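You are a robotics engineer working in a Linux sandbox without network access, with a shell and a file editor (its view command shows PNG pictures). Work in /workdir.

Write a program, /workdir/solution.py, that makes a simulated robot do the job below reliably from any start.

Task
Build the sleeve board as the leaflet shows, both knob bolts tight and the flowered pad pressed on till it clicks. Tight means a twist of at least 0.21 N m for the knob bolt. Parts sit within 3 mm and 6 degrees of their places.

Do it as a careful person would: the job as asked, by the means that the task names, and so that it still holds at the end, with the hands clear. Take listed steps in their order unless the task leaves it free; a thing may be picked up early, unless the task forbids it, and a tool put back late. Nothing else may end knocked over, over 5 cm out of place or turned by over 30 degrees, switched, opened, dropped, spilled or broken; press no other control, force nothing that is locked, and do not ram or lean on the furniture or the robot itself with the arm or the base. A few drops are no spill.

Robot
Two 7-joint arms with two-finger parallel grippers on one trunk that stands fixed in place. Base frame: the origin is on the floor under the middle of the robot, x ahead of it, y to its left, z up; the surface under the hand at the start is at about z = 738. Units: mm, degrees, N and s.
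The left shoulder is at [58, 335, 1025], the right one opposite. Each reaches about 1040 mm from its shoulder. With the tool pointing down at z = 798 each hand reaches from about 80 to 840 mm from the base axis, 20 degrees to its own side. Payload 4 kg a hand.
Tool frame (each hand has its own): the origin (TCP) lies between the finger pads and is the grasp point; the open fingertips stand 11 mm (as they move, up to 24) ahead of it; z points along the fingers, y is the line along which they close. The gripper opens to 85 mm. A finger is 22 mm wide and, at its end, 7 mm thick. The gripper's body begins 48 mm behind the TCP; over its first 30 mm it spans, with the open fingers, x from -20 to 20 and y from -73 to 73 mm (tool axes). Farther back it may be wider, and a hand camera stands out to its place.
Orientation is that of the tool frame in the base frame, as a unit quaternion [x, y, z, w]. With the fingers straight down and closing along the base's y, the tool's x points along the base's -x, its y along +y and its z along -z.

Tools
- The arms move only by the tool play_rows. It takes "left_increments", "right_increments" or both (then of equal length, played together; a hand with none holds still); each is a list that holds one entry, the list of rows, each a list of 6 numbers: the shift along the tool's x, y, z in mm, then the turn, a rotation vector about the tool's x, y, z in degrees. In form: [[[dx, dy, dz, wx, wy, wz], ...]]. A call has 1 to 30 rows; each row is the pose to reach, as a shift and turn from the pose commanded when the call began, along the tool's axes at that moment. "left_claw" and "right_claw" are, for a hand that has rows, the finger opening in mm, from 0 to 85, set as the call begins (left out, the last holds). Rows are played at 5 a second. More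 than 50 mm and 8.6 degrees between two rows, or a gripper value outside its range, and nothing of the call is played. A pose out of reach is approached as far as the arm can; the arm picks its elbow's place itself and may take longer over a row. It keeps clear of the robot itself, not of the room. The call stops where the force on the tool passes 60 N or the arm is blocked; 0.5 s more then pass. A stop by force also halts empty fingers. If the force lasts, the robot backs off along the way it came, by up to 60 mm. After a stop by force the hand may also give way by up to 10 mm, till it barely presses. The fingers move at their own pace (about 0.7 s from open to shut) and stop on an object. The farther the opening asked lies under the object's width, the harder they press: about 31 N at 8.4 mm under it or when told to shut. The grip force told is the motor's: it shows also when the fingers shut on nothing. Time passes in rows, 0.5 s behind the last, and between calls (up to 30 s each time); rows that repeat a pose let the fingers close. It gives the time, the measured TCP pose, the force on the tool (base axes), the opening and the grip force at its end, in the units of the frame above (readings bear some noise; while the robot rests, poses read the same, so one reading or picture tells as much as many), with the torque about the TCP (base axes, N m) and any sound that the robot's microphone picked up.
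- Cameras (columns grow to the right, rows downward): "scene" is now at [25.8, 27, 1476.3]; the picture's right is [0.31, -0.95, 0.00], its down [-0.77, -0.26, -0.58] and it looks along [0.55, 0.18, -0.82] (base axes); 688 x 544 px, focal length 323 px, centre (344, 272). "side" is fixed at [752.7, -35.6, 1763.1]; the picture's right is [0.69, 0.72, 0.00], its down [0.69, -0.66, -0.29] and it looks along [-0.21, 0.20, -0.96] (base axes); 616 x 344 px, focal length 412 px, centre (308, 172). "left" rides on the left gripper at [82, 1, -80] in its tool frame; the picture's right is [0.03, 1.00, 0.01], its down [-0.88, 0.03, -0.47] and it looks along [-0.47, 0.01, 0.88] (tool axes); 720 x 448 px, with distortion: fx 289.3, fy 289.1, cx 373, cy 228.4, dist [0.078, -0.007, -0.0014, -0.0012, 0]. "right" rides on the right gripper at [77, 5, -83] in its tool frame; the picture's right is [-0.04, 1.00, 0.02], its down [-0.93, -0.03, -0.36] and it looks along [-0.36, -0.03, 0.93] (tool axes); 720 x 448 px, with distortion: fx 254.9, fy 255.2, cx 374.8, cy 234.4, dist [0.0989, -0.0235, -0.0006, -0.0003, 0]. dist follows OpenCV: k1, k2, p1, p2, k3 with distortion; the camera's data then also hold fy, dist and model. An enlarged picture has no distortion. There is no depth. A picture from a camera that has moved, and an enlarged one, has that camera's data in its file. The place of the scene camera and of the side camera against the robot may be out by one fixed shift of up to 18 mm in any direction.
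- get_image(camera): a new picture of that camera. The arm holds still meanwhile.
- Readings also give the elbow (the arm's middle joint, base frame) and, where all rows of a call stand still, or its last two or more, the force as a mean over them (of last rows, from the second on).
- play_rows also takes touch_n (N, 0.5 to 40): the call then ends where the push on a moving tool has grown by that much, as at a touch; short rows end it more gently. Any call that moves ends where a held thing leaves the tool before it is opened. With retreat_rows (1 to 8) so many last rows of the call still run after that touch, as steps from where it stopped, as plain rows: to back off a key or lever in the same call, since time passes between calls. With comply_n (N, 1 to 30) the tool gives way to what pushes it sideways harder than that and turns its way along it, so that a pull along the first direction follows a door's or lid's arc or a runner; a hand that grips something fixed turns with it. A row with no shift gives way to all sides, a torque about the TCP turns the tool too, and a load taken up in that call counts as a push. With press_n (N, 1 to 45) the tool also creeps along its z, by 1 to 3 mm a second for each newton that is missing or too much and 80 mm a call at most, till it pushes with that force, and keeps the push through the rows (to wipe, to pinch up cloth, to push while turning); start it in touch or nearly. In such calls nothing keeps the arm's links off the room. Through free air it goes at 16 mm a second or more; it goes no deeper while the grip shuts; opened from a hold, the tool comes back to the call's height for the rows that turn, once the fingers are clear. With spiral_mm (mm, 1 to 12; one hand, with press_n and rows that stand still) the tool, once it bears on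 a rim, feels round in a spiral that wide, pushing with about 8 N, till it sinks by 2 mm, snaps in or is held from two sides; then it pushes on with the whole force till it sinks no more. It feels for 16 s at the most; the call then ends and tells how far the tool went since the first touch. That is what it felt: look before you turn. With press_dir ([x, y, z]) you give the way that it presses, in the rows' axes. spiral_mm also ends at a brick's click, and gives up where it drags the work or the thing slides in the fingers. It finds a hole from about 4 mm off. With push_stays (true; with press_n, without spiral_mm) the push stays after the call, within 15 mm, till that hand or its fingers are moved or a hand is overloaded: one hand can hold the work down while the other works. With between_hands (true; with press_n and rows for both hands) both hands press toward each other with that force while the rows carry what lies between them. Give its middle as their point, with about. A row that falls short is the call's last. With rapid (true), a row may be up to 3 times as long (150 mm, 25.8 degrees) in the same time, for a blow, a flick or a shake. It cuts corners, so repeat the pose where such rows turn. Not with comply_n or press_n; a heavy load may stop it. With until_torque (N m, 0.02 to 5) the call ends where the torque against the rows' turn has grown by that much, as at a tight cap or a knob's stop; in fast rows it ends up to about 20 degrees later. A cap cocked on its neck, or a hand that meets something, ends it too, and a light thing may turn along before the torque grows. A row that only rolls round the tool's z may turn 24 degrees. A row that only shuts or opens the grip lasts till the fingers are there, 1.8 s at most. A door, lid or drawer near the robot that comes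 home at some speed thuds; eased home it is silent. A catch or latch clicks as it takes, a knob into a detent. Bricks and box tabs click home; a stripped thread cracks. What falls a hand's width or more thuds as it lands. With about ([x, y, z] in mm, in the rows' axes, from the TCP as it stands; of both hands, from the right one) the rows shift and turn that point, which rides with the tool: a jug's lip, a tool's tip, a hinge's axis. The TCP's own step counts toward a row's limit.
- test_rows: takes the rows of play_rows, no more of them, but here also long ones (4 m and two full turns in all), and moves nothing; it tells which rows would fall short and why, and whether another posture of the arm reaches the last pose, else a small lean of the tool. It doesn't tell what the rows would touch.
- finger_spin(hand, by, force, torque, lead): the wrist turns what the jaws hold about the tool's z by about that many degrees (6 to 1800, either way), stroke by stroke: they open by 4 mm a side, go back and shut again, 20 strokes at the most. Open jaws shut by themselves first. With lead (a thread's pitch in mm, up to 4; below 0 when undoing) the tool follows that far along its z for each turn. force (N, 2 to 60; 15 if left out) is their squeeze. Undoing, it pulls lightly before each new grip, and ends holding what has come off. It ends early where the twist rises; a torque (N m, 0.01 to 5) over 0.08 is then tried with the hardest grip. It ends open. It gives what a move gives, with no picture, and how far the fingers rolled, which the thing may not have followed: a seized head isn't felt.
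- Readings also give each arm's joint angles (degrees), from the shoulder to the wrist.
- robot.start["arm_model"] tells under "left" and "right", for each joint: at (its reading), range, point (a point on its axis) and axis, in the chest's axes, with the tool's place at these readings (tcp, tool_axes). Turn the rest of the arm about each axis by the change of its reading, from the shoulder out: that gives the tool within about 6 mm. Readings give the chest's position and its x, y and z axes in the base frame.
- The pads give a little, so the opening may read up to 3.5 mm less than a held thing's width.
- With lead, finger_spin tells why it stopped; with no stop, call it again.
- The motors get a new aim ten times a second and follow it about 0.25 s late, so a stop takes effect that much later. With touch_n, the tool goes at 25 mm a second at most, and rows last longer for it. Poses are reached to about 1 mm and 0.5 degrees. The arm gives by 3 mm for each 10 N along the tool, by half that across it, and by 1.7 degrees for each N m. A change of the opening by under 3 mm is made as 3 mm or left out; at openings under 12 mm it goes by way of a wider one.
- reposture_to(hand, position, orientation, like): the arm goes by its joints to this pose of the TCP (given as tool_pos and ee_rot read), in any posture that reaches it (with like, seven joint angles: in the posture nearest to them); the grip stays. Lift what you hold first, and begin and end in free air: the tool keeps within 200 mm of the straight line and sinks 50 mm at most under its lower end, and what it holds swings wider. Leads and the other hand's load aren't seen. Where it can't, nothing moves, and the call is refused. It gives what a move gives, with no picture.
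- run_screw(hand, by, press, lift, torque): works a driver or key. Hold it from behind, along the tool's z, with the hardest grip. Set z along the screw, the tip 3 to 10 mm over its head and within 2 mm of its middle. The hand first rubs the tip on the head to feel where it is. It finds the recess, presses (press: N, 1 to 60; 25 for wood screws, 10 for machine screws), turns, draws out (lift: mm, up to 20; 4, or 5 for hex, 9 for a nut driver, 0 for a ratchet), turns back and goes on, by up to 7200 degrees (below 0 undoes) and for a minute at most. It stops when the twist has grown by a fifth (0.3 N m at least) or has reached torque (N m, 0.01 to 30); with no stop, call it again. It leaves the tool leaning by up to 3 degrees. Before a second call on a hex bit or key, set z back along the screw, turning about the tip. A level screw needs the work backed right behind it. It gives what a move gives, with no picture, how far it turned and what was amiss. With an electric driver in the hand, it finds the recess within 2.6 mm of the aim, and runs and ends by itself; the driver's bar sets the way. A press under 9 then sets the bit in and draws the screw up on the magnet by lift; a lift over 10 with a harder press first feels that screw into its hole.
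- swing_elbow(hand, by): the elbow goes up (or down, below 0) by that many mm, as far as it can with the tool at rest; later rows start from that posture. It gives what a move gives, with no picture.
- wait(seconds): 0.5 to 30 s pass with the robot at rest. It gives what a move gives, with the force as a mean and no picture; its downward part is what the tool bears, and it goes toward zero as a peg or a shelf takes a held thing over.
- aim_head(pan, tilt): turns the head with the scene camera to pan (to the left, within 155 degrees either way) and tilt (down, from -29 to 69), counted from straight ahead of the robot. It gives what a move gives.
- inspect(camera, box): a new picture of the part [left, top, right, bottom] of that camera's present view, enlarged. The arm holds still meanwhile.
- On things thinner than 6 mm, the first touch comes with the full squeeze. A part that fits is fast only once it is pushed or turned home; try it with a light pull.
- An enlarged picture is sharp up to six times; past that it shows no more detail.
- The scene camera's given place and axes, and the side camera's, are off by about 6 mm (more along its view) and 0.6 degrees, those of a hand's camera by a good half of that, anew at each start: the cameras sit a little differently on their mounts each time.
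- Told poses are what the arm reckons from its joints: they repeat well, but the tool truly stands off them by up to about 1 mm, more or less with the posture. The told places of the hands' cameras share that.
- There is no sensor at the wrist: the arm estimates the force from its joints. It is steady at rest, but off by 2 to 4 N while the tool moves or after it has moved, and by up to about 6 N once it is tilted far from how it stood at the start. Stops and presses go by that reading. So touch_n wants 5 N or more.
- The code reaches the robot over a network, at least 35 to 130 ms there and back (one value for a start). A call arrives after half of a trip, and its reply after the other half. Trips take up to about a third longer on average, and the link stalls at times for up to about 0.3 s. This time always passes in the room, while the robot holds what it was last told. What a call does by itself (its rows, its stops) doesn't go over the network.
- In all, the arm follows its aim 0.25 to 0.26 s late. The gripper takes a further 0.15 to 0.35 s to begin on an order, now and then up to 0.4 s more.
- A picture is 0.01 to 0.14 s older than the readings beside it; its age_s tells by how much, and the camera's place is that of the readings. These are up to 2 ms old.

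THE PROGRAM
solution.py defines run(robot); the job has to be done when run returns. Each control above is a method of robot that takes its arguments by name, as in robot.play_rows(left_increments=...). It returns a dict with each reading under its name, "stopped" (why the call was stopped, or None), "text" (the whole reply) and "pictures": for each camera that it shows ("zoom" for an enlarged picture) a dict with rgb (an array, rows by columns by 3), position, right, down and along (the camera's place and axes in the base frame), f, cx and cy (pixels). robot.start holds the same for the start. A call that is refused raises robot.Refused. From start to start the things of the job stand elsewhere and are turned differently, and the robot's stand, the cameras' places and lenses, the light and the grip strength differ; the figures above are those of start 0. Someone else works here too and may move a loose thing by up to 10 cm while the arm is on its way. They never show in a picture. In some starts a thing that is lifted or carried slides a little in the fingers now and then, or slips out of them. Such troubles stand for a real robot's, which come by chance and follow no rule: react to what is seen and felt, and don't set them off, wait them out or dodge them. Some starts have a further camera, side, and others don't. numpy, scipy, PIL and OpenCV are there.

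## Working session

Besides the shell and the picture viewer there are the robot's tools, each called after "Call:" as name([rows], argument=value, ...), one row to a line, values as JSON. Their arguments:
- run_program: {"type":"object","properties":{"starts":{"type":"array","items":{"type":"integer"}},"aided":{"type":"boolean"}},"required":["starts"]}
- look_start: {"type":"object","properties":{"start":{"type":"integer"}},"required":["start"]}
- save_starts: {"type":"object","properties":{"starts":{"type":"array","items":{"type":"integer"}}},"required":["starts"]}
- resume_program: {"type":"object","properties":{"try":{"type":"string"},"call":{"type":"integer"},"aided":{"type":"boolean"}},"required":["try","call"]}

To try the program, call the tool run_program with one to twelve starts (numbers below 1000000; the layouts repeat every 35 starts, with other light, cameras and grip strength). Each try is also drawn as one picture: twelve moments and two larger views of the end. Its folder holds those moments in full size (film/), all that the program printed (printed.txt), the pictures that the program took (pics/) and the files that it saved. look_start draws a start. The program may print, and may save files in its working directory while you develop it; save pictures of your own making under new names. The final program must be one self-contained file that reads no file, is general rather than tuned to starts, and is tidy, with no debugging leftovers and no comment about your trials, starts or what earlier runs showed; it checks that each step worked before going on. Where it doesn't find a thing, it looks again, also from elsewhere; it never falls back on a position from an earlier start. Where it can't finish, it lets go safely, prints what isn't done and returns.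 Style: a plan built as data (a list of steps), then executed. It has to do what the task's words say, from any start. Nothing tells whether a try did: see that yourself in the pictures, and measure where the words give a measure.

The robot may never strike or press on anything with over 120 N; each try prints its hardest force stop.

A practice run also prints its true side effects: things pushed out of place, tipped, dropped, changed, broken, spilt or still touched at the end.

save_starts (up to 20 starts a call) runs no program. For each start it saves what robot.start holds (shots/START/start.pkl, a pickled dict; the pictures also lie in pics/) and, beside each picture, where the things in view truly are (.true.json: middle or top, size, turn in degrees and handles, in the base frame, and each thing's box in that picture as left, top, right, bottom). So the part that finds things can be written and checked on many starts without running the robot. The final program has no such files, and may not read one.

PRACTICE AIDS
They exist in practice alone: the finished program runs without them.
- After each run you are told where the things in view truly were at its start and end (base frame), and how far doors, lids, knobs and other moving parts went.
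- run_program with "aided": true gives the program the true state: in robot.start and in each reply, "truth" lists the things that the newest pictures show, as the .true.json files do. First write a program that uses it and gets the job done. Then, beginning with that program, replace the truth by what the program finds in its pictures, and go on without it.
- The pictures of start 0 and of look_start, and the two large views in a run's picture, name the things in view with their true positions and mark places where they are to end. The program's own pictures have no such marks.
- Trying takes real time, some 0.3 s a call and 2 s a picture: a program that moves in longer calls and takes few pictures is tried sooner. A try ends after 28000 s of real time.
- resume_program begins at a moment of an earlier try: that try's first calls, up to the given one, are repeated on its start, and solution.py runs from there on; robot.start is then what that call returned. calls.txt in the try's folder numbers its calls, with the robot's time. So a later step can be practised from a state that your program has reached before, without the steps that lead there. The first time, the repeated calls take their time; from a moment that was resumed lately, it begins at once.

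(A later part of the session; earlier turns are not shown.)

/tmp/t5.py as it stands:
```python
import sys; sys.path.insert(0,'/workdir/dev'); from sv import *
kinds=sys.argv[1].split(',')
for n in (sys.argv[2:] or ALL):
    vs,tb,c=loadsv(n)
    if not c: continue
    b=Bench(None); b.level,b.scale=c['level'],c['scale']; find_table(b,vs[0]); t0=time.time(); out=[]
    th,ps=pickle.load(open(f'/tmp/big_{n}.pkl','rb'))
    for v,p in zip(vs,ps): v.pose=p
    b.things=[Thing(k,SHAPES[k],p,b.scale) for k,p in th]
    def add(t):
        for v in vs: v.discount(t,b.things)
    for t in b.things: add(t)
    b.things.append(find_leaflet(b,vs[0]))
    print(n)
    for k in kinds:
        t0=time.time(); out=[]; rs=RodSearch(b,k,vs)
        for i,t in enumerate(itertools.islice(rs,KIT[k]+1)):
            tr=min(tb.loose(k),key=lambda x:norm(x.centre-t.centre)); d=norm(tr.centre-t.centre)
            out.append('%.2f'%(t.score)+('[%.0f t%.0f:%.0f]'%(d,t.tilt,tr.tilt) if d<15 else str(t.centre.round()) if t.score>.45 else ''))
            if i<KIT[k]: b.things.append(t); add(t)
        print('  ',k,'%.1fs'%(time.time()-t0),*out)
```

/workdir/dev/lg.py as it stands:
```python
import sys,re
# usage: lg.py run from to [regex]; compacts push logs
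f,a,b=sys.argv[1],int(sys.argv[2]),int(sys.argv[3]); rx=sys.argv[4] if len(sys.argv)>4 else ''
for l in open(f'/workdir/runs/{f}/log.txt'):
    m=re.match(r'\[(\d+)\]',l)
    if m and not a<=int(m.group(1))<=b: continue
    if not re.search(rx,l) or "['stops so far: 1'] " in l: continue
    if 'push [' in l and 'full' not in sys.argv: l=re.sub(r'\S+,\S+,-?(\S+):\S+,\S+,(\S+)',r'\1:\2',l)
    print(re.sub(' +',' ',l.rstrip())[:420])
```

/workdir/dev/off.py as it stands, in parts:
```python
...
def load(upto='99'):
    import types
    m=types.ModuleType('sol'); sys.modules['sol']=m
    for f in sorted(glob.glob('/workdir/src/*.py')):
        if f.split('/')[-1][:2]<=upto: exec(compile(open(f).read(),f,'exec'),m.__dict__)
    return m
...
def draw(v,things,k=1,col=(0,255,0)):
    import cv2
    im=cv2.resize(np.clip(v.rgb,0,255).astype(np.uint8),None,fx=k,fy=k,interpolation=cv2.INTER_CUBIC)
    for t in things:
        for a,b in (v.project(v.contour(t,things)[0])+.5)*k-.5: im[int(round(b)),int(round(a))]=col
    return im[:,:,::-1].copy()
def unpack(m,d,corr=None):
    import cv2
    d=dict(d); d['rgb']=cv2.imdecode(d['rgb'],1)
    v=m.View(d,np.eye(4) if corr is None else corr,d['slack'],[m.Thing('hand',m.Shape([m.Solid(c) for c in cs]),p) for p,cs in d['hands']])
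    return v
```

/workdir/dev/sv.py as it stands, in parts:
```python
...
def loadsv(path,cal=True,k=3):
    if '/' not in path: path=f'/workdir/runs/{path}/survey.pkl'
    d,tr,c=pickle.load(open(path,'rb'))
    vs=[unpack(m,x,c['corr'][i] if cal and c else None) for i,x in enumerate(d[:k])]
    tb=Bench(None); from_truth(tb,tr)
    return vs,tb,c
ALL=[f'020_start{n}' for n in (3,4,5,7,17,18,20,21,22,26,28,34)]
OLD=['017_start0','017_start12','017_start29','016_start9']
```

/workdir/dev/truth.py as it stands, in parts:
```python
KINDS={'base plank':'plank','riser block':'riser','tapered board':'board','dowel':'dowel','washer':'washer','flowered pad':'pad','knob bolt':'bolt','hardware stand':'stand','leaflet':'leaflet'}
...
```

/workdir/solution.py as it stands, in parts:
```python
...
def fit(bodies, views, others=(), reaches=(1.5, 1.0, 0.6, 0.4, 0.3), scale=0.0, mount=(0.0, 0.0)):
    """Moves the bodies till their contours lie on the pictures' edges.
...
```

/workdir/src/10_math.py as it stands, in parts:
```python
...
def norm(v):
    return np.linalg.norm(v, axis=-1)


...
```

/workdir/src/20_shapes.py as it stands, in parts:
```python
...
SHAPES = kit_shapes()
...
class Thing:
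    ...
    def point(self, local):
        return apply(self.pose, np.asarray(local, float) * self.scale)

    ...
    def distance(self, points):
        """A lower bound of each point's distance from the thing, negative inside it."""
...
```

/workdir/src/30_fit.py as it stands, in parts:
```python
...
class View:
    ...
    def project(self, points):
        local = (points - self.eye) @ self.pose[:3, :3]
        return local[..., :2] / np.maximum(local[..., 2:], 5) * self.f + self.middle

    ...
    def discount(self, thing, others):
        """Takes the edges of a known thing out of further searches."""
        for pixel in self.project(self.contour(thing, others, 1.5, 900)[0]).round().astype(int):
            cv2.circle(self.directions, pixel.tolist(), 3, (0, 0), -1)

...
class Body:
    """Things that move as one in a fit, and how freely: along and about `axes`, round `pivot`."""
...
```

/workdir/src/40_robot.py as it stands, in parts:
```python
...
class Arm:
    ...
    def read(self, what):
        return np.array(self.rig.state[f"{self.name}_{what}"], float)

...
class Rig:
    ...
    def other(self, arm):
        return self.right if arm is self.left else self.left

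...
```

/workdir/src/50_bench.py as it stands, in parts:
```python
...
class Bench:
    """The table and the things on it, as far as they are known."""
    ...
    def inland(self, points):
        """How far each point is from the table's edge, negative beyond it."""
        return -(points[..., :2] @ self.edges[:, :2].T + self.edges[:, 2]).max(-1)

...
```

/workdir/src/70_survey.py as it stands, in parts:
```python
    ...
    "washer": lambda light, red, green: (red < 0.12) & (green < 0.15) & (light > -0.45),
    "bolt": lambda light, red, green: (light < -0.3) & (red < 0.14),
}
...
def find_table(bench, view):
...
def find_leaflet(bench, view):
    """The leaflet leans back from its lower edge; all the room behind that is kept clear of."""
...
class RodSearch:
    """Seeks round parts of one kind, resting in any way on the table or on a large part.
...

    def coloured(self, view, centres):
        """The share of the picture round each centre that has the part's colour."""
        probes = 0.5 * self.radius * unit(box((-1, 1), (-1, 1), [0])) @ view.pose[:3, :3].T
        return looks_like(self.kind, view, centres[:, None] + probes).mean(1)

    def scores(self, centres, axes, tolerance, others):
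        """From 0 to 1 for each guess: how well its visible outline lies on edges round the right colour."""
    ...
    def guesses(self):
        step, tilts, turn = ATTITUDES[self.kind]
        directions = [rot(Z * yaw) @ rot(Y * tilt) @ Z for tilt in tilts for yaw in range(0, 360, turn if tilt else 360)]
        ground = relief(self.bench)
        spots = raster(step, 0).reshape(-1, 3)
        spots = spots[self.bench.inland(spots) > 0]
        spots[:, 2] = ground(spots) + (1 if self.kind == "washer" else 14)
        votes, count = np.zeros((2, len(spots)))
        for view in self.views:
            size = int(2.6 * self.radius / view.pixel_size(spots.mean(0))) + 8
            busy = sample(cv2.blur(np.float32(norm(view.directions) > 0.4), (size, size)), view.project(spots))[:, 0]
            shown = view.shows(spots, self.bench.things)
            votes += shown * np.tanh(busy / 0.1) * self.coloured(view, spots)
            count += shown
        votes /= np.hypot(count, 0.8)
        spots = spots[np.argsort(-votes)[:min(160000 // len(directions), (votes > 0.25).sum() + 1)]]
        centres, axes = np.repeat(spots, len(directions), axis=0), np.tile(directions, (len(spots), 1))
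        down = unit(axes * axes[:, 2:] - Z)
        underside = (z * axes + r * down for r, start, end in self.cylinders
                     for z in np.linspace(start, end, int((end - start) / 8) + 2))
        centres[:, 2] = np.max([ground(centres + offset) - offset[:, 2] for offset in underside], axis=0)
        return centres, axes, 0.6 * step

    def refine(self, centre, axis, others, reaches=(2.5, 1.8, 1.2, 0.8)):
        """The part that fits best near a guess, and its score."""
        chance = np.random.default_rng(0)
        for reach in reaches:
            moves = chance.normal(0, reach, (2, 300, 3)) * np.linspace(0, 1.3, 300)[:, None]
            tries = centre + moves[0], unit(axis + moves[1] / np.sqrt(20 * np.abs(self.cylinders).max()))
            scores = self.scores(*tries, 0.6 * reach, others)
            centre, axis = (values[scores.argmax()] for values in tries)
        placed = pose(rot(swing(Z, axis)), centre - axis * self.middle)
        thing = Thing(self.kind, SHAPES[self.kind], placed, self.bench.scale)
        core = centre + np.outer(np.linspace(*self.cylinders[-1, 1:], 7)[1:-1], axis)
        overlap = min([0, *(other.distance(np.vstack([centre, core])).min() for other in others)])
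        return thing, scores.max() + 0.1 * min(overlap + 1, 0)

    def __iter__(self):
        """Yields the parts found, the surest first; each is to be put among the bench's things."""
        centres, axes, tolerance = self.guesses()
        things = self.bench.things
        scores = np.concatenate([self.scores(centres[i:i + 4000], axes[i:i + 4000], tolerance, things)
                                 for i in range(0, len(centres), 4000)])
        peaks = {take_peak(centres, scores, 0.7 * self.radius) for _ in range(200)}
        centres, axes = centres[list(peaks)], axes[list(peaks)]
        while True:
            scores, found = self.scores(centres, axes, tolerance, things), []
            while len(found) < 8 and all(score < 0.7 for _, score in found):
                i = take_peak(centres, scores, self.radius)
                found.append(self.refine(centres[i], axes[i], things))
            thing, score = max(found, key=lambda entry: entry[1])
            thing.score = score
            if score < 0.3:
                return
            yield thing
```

```bash
cd /workdir && python3 - <<'E'
s=open('src/70_survey.py').read()
s=s.replace("(light < -0.3) & (red < 0.14)","(light < -0.35) & (red < 0.22)")
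s=s.replace('''    def coloured(self, view, centres):''','''    def coloured(self, view, centres, radii=0.5):''').replace("probes = 0.5 * self.radius","probes = radii * self.radius")
s=s.replace("np.tanh(busy / 0.1) * self.coloured(view, spots)","np.tanh(busy / 0.1) * self.coloured(view, spots) * (1 - 0.4 * self.coloured(view, spots, 1.7))")
s=s.replace("votes /= np.hypot(count, 0.8)","votes /= np.hypot(count, 1.5)").replace("(votes > 0.25)","(votes > 0.15)")
s=s.replace('''        spots = spots[self.bench.inland(spots) > 0]
        spots[:, 2] = ground(spots) + (1 if self.kind == "washer" else 14)
''','''        spots = spots[self.bench.inland(spots) > 5]
        spots[:, 2] = ground(spots) + (1 if self.kind == "washer" else 14)
''')
old=s[s.index("        core = centre + np.outer("):s.index("    def __iter__")]
s=s.replace(old,'''        overlap = max([3, *(-other.distance(thing.point(thing.shape.cloud)).min() for other in others)]) - 3
        return thing, scores.max() - 0.1 * overlap

''')
open('src/70_survey.py','w').write(s)
E
python3 /tmp/t5.py washer,dowel,bolt | cut -c1-150 | awk '/^020/{printf "\n%s",$0;next}{printf "%s",$0}' | sed 's/ t[0-9]*:0\]/]/g; s/  */ /g; s/020_start//'
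```

```text
3 washer 3.0s 0.85[3] 0.90[2] 0.39 dowel 7.6s 0.87[3] 0.82[2] 0.79[1] 0.75[3 t89:90] 0.31 bolt 14.4s 0.61[2 t81:82] 0.45[3 t84:82]
4 washer 3.5s 0.88[3] 0.79[2] 0.66[14] dowel 7.8s 0.89[1] 0.88[2] 0.86[2] 0.86[2] bolt 14.3s 0.64[2 t83:82] 0.49[14 t90:78] 0.36[2 t81:82]
5 washer 3.3s 0.91[3] 0.79[4] 0.45 dowel 11.2s 0.81[3] 0.82[3] 0.67[2] 0.67[1] bolt 9.3s 0.73[4 t81:82] 0.70[1 t83:82] 0.36[7 t82:82]
7 washer 3.6s 0.91[2] 0.92[2] 0.68[12] dowel 8.1s 0.90[1] 0.89[1] 0.88[1] 0.74[1] bolt 13.3s 0.68[1 t82:82] 0.63[1 t83:82] 0.37
17 washer 3.3s 0.90[2] 0.76[3] 0.47[852. 221. 744.] dowel 10.2s 0.87[2] 0.83[2] 0.70[2] 0.37 0.34[3 t47:47] bolt 11.1s 0.79[5 t83:82] 0.51[1 t83:82]
18 washer 3.3s 0.91[2] 0.80[2] 0.68[15] dowel 7.5s 0.88[2] 0.90[1] 0.83[2] 0.82[1] 0.38 bolt 11.3s 0.72[2 t82:82] 0.57[2 t62:63]
22 washer 3.1s 0.89[2] 0.76[2] 0.45 dowel 10.8s 0.82[2] 0.83[1] 0.68[1] 0.53[2] 0.30 bolt 8.9s 0.70[1 t80:82] 0.63[2 t82:82] 0.45[897. 429. 765.]
26 washer 3.8s 0.93[2] 0.79[2] 0.67[13] dowel 9.6s 0.89[2] 0.89[3] 0.87[2] 0.65[1] bolt 11.6s 0.73[1 t93:93] 0.66[5 t82:82] 0.33
28 washer 3.3s 0.87[3] 0.77[3] 0.60[13] dowel 8.2s 0.91[2] 0.91[2] 0.77[ 711. -358. 755.] 0.73[2] bolt 10.7s 0.76[3 t81:82] 0.67[4 t82:82] 0.39
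34 washer 3.2s 0.91[2] 0.86[2] 0.58[ 823. -348. 753.] dowel 7.7s 0.88[1] 0.86[1] 0.82[1] 0.81[1] 0.30 bolt 13.9s 0.69[2 t82:82] 0.60[2 t80:82] 0.44[2 t82:82]
```

```bash
cd /workdir && cat > /tmp/t8.py <<'E'
import sys; sys.path.insert(0,'/workdir/dev'); from sv import *
rows=[]
for n in ('020_start7','020_start34'):
    vs,tb,c=loadsv(n)
    b=Bench(None); b.level,b.scale=c['level'],c['scale']; find_table(b,vs[0])
    th,ps=pickle.load(open(f'/tmp/big_{n}.pkl','rb'))
    for v,p in zip(vs,ps): v.pose=p
    b.things=[Thing(k,SHAPES[k],p,b.scale) for k,p in th]
    for t in b.things:
        for v in vs: v.discount(t,b.things)
    b.things.append(find_leaflet(b,vs[0]))
    for t in itertools.islice(RodSearch(b,'washer',vs),3):
        b.things.append(t)
        for v in vs: v.discount(t,b.things)
    print(t.centre,b.things[-2].centre,b.things[-3].centre)
    rows.append(np.hstack([cv2.resize(cv2.getRectSubPix(draw(v,b.things[-3:]),(100,100),v.project(t.centre)),None,fx=3,fy=3) for v in vs]))
cv2.imwrite('/tmp/m.png',np.hstack(rows))
E
python3 /tmp/t8.py
```

```text
[ 416.62 -148.75  767.29] [ 413.64 -150.76  780.6 ] [ 410.49 -216.39  780.86]
[ 822.81 -347.76  753.29] [ 496.77 -381.65  790.15] [ 490.9  -450.07  789.92]
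```

View /tmp/m.png

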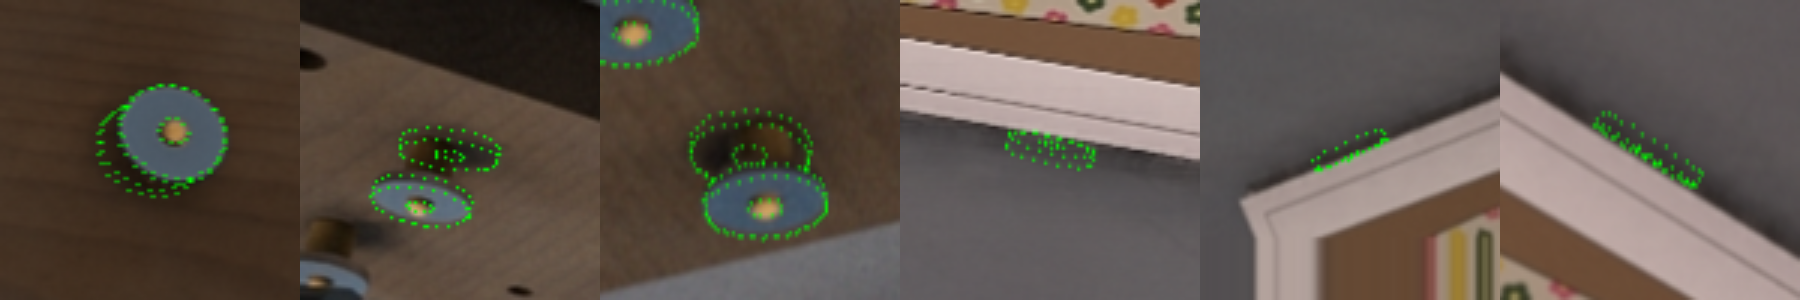

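```bash
cd /workdir && cat > /tmp/t9.py <<'E'
import sys; sys.path.insert(0,'/workdir/dev'); from sv import *
R=[]
for n in ALL+OLD:
    d,tr,c=pickle.load(open(f'runs/{n}/survey.pkl','rb'))
    if not c: continue
    g={KINDS.get(t['name']):t for t in tr}
    R.append([g[k]['size'][0]/c['scale'] for k in('plank','board','riser','pad','stand')]+[g['plank']['size'][1]/c['scale'],c['level']-np.mean([g[k]['foot_top_z'][0] for k in('plank','board','riser')])])
print(np.mean(R,0),np.std(R,0)/np.sqrt(len(R)),g['plank'])
# focal check: free scale per thing in the close calibration views
for n in ALL[:3]+ALL[4:6]:
    d,k,T,s=pickle.load(open(f'runs/{n}/cal_plank.pkl','rb')); out=[]
    for x in d:
        v=unpack(m,x); v.pose=x['pose']; t=Thing(k,SHAPES[k],T,s); fit([Body([t],(2,2,0),(0,0,1))],[v],(),(1,.5,.4),scale=.02,slack=0); out.append('%.0f:%.4f'%(norm(v.eye-t.point((60,0,18))),t.scale/s))
    print(n,*out)
E
python3 /tmp/t9.py | cut -c1-330
```

```text
[379.15 359.31 177.56 239.51 159.48  99.73  -0.  ] [0.19 0.18 0.08 0.15 0.1  0.08 0.12] {'name': 'base plank', 'centre': [513.0, 69.0, 745.0], 'size': [372.0, 98.0, 18.0], 'yaw': -105.0, 'tilt': 0, 'foot_top_z': [736.0, 754.0]}
020_start3 381:1.0001 225:0.9998 282:0.9999 265:0.9999 262:1.0001 284:0.9998 212:1.0000 233:0.9998
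020_start4 385:0.9998 230:1.0000 293:0.9997 264:0.9997 273:0.9999 281:1.0000 216:0.9997 234:0.9996
020_start5 381:1.0000 227:0.9996 293:0.9994 256:0.9994 271:0.9995 273:0.9992 213:0.9993 231:0.9995
020_start17 377:0.9998 227:0.9994 291:0.9998 256:0.9995 268:0.9999 273:0.9996 207:1.0003 226:0.9997
020_start18 381:1.0001 221:1.0003 269:0.9999 274:0.9997 255:1.0001 297:0.9993 211:0.9997 245:1.0000
```

```bash
cd /workdir && for r in 017_start0 017_start12 017_start29; do echo $r; python3 dev/lg.py $r 0 999 'push' | sed 's/\[ *\([0-9.]*\) \([0-9.]*\) *\] \[[^]]*\]/(\1,\2)/' | awk '{n=NF; s=$1" "$3; a=(n>15)?n-11:4; for(i=a;i<=n;i++) s=s" "$i; print s}' | cut -c1-130; done
```

```text
017_start0
[94] (8.5,16.) 1.1:0 3.3:1 3.7:4 3.7:6 3.7:10 3.8:14 6.4:12 6.4:14 6.4:18 6.4:5
[122] (32.9,42.) 6.5:20 6.6:24 6.7:26 8.1:29 10.4:27 12.3:27 13.0:29 13.0:34 13.1:36 13.3:40 13.3:44 13.0:14
[153] (8.5,16.) 1.6:-0 2.8:-1 4.3:1 4.4:5 4.4:6 5.0:8 7.0:10 7.0:14 7.1:17 7.1:7
[182] (33.1,42.) 6.7:22 7.5:23 9.5:24 11.7:25 13.0:24 13.1:29 13.1:31 13.3:34 13.3:37 13.3:41 13.4:44 13.0:13
[227] (26.5,16.) 10.2:-4 11.9:-3 13.0:-2 14.8:-1 16.7:-0 18.5:-2 20.4:-0 22.0:-1 23.9:0 26.1:-2 26.6:-1 26.6:-1
[245] (32.08,30.) 0.8:0 2.1:0 2.2:4 2.2:8 2.2:11 2.2:15 2.2:18 2.2:20 2.2:26 2.2:28 2.3:31 2.2:9
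[277] (8.5,16.) 1.1:2 3.1:2 3.6:2 5.6:1 8.1:2 8.7:2 8.6:2
[304] (32.8,42.) 3.2:10 3.3:14 3.3:18 3.4:22 3.4:24 3.4:27 3.5:31 3.5:35 3.5:39 3.6:43 3.6:47 3.3:12
[336] (8.5,16.) 2.2:1 3.5:2 4.3:1 7.0:2 7.5:2 9.6:1 9.4:1
[362] (32.8,42.) 3.3:15 3.3:19 3.3:23 3.4:26 3.4:28 3.5:32 3.5:35 3.5:38 3.6:41 3.6:44 3.6:47 3.3:17
[400] (13.43,16.) 2.0:-1 2.7:-1 4.5:-1 6.3:-3 7.3:-2 8.9:-3 10.5:-1 12.5:-2 13.9:-1 13.5:-1
[425] (32.93,50.) 3.8:20 3.8:23 3.9:27 3.9:30 3.9:33 3.9:37 3.9:40 3.9:44 3.9:47 3.9:50 3.9:53 3.8:16
[450] (2.5,4.) 1.2:1 1.1:2 1.2:7 1.1:3
[476] (2.5,4.) 1.2:2 2.4:2 3.2:2 3.2:2
[560] (80.5,8.) 64.2:1 65.6:0 66.6:0 69.0:1 70.2:1 71.0:0 72.9:-0 74.3:-1 76.5:-0 77.2:-0 79.0:-1 80.5:
[609] (80.5,8.) 2.1:-1 3.2:0 4.7:0 5.2:3 5.2:5 5.2:9 5.2:1
[678] (6.5,12.) 1.4:-1 2.7:-1 3.7:0 6.1:0 6.3:3 8.6:2 8.6:2
[704] (15.02,48.) 4.6:20 4.6:23 4.6:26 4.6:30 4.6:34 4.6:37 4.6:40 4.6:43 4.6:46 4.6:49 4.7:54 4.6:19
[730] (15.42,48.) 2.8:19 2.8:23 2.8:26 2.8:30 2.8:32 2.8:34 2.8:39 2.8:41 2.8:44 2.9:47 2.9:50 2.9:19
017_start12
[85] (8.5,16.) 1.1:0 3.1:-0 4.4:0 6.6:-1 7.3:-1 9.5:-1 9.2:-1
[108] (32.97,42.) 3.4:11 3.3:14 3.3:17 3.3:20 3.4:23 3.4:25 3.5:29 3.5:32 3.5:37 3.5:40 3.6:42 3.2:12
[138] (8.5,16.) 1.3:0 2.5:-1 4.8:1 5.4:2 6.6:1 8.8:0 9.0:-0
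[161] (32.67,42.) 2.9:9 2.9:12 3.0:15 3.1:19 3.1:22 3.1:25 3.1:28 3.2:31 3.2:35 3.2:38 3.3:42 3.0:13
[203] (26.5,16.) 12.2:-3 14.0:-3 15.5:-2 16.7:-2 18.3:-3 19.5:-3 21.1:-1 24.7:-3 24.4:-2 26.4:-4 27.6:-2 27.6:-2
[223] (32.68,30.) 3.1:3 3.2:5 3.2:8 3.2:11 3.3:14 3.3:17 3.3:20 3.3:24 3.3:27 3.3:30 3.3:34 3.3:12
[252] (8.5,16.) 0.9:2 3.0:0 4.1:-0 6.3:-1 7.2:-0 9.4:1 9.2:1
[276] (32.37,42.) 3.4:10 3.4:13 3.4:16 3.5:19 3.5:24 3.6:27 3.7:30 3.7:33 3.7:36 3.8:39 3.8:43 3.5:14
[303] (8.5,16.) 1.3:1 2.8:1 5.0:2 6.2:1 7.0:1 9.9:2 9.5:2
[327] (32.87,42.) 3.6:14 3.6:16 3.7:20 3.7:23 3.7:26 3.8:30 3.8:32 3.8:35 3.9:39 4.1:41 4.1:44 3.8:16
[367] (14.06,16.) 2.2:-2 3.1:-2 4.5:-1 6.5:-2 7.9:-3 8.8:-3 11.0:-2 12.5:0 14.1:-1 13.9:-1
[394] (33.85,50.) 4.1:21 4.1:24 4.1:27 4.1:31 4.1:33 4.1:38 4.1:41 4.1:44 4.2:47 4.2:49 4.2:53 4.1:19
[423] (2.5,4.) 2.2:0 3.2:0 3.2:0
[447] (2.5,4.) 2.6:3 2.3:2
[484] (80.5,8.) 1.4:1 2.8:1 4.1:2 5.8:2 7.0:2 7.2:4 7.2:8 7.3:11 7.2:5
017_start29
[97] (8.5,16.) 1.4:2 3.1:1 5.0:0 6.3:1 7.5:1 9.7:1 9.7:0
[120] (32.74,42.) 3.5:13 3.7:16 3.7:19 3.7:22 3.7:25 3.7:28 3.8:32 3.8:34 3.8:38 3.9:41 3.9:44 3.6:14
[155] (8.5,16.) 0.9:2 2.9:1 2.9:4 2.9:7 4.9:7 6.1:8 6.1:12 6.6:14 8.8:14 8.8:6
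[181] (32.14,42.) 4.3:20 5.7:20 7.9:20 9.0:23 9.0:26 9.1:28 9.0:31 9.0:34 9.0:37 9.1:40 9.1:45 8.8:16
[225] (26.5,16.) 12.3:-2 13.9:-2 15.6:-2 16.9:-2 18.6:-2 19.8:-2 21.6:-2 22.8:-1 24.5:-0 25.6:-0 27.3:-2 27.2:-2
[244] (32.59,30.) 2.8:1 2.9:3 2.9:5 2.9:9 2.9:12 2.9:15 2.9:18 3.0:21 3.0:26 3.0:29 3.0:32 2.9:13
[276] (8.5,16.) 0.6:1 2.9:1 3.4:2 5.1:1 7.3:2 8.1:2 9.4:1 9.3:1
[301] (33.04,42.) 4.4:13 4.4:16 4.5:19 4.5:21 4.6:24 4.6:28 4.6:31 4.7:34 4.7:39 4.7:42 4.7:45 4.4:15
[337] (8.5,16.) 0.7:2 2.3:4 4.5:4 4.2:6 8.8:4 8.3:4
[365] (33.64,42.) 5.1:15 5.1:17 5.1:20 5.2:23 5.2:28 5.2:30 5.3:33 5.3:35 5.3:38 5.4:41 5.4:45 5.0:17
[414] (14.43,16.) 1.8:-1 3.0:-0 4.9:0 6.0:-0 7.8:-0 8.8:-0 11.5:0 11.9:-1 14.1:-1 15.1:-1 15.1:-1
[441] (32.94,50.) 4.1:18 4.1:24 4.1:26 4.2:30 4.2:33 4.2:36 4.2:39 4.1:43 4.1:46 4.1:49 4.1:52 4.0:19
[469] (2.5,4.) 1.1:0 1.2:4 1.2:7 1.2:4
[490] (2.5,4.) 1.2:2 3.0:2 3.0:2
[589] (80.5,8.) 66.0:2 67.2:1 69.3:2 70.8:2 72.1:2 73.4:2 74.9:1 76.3:2 78.6:1 79.6:2 81.0:2 80.9:2
```

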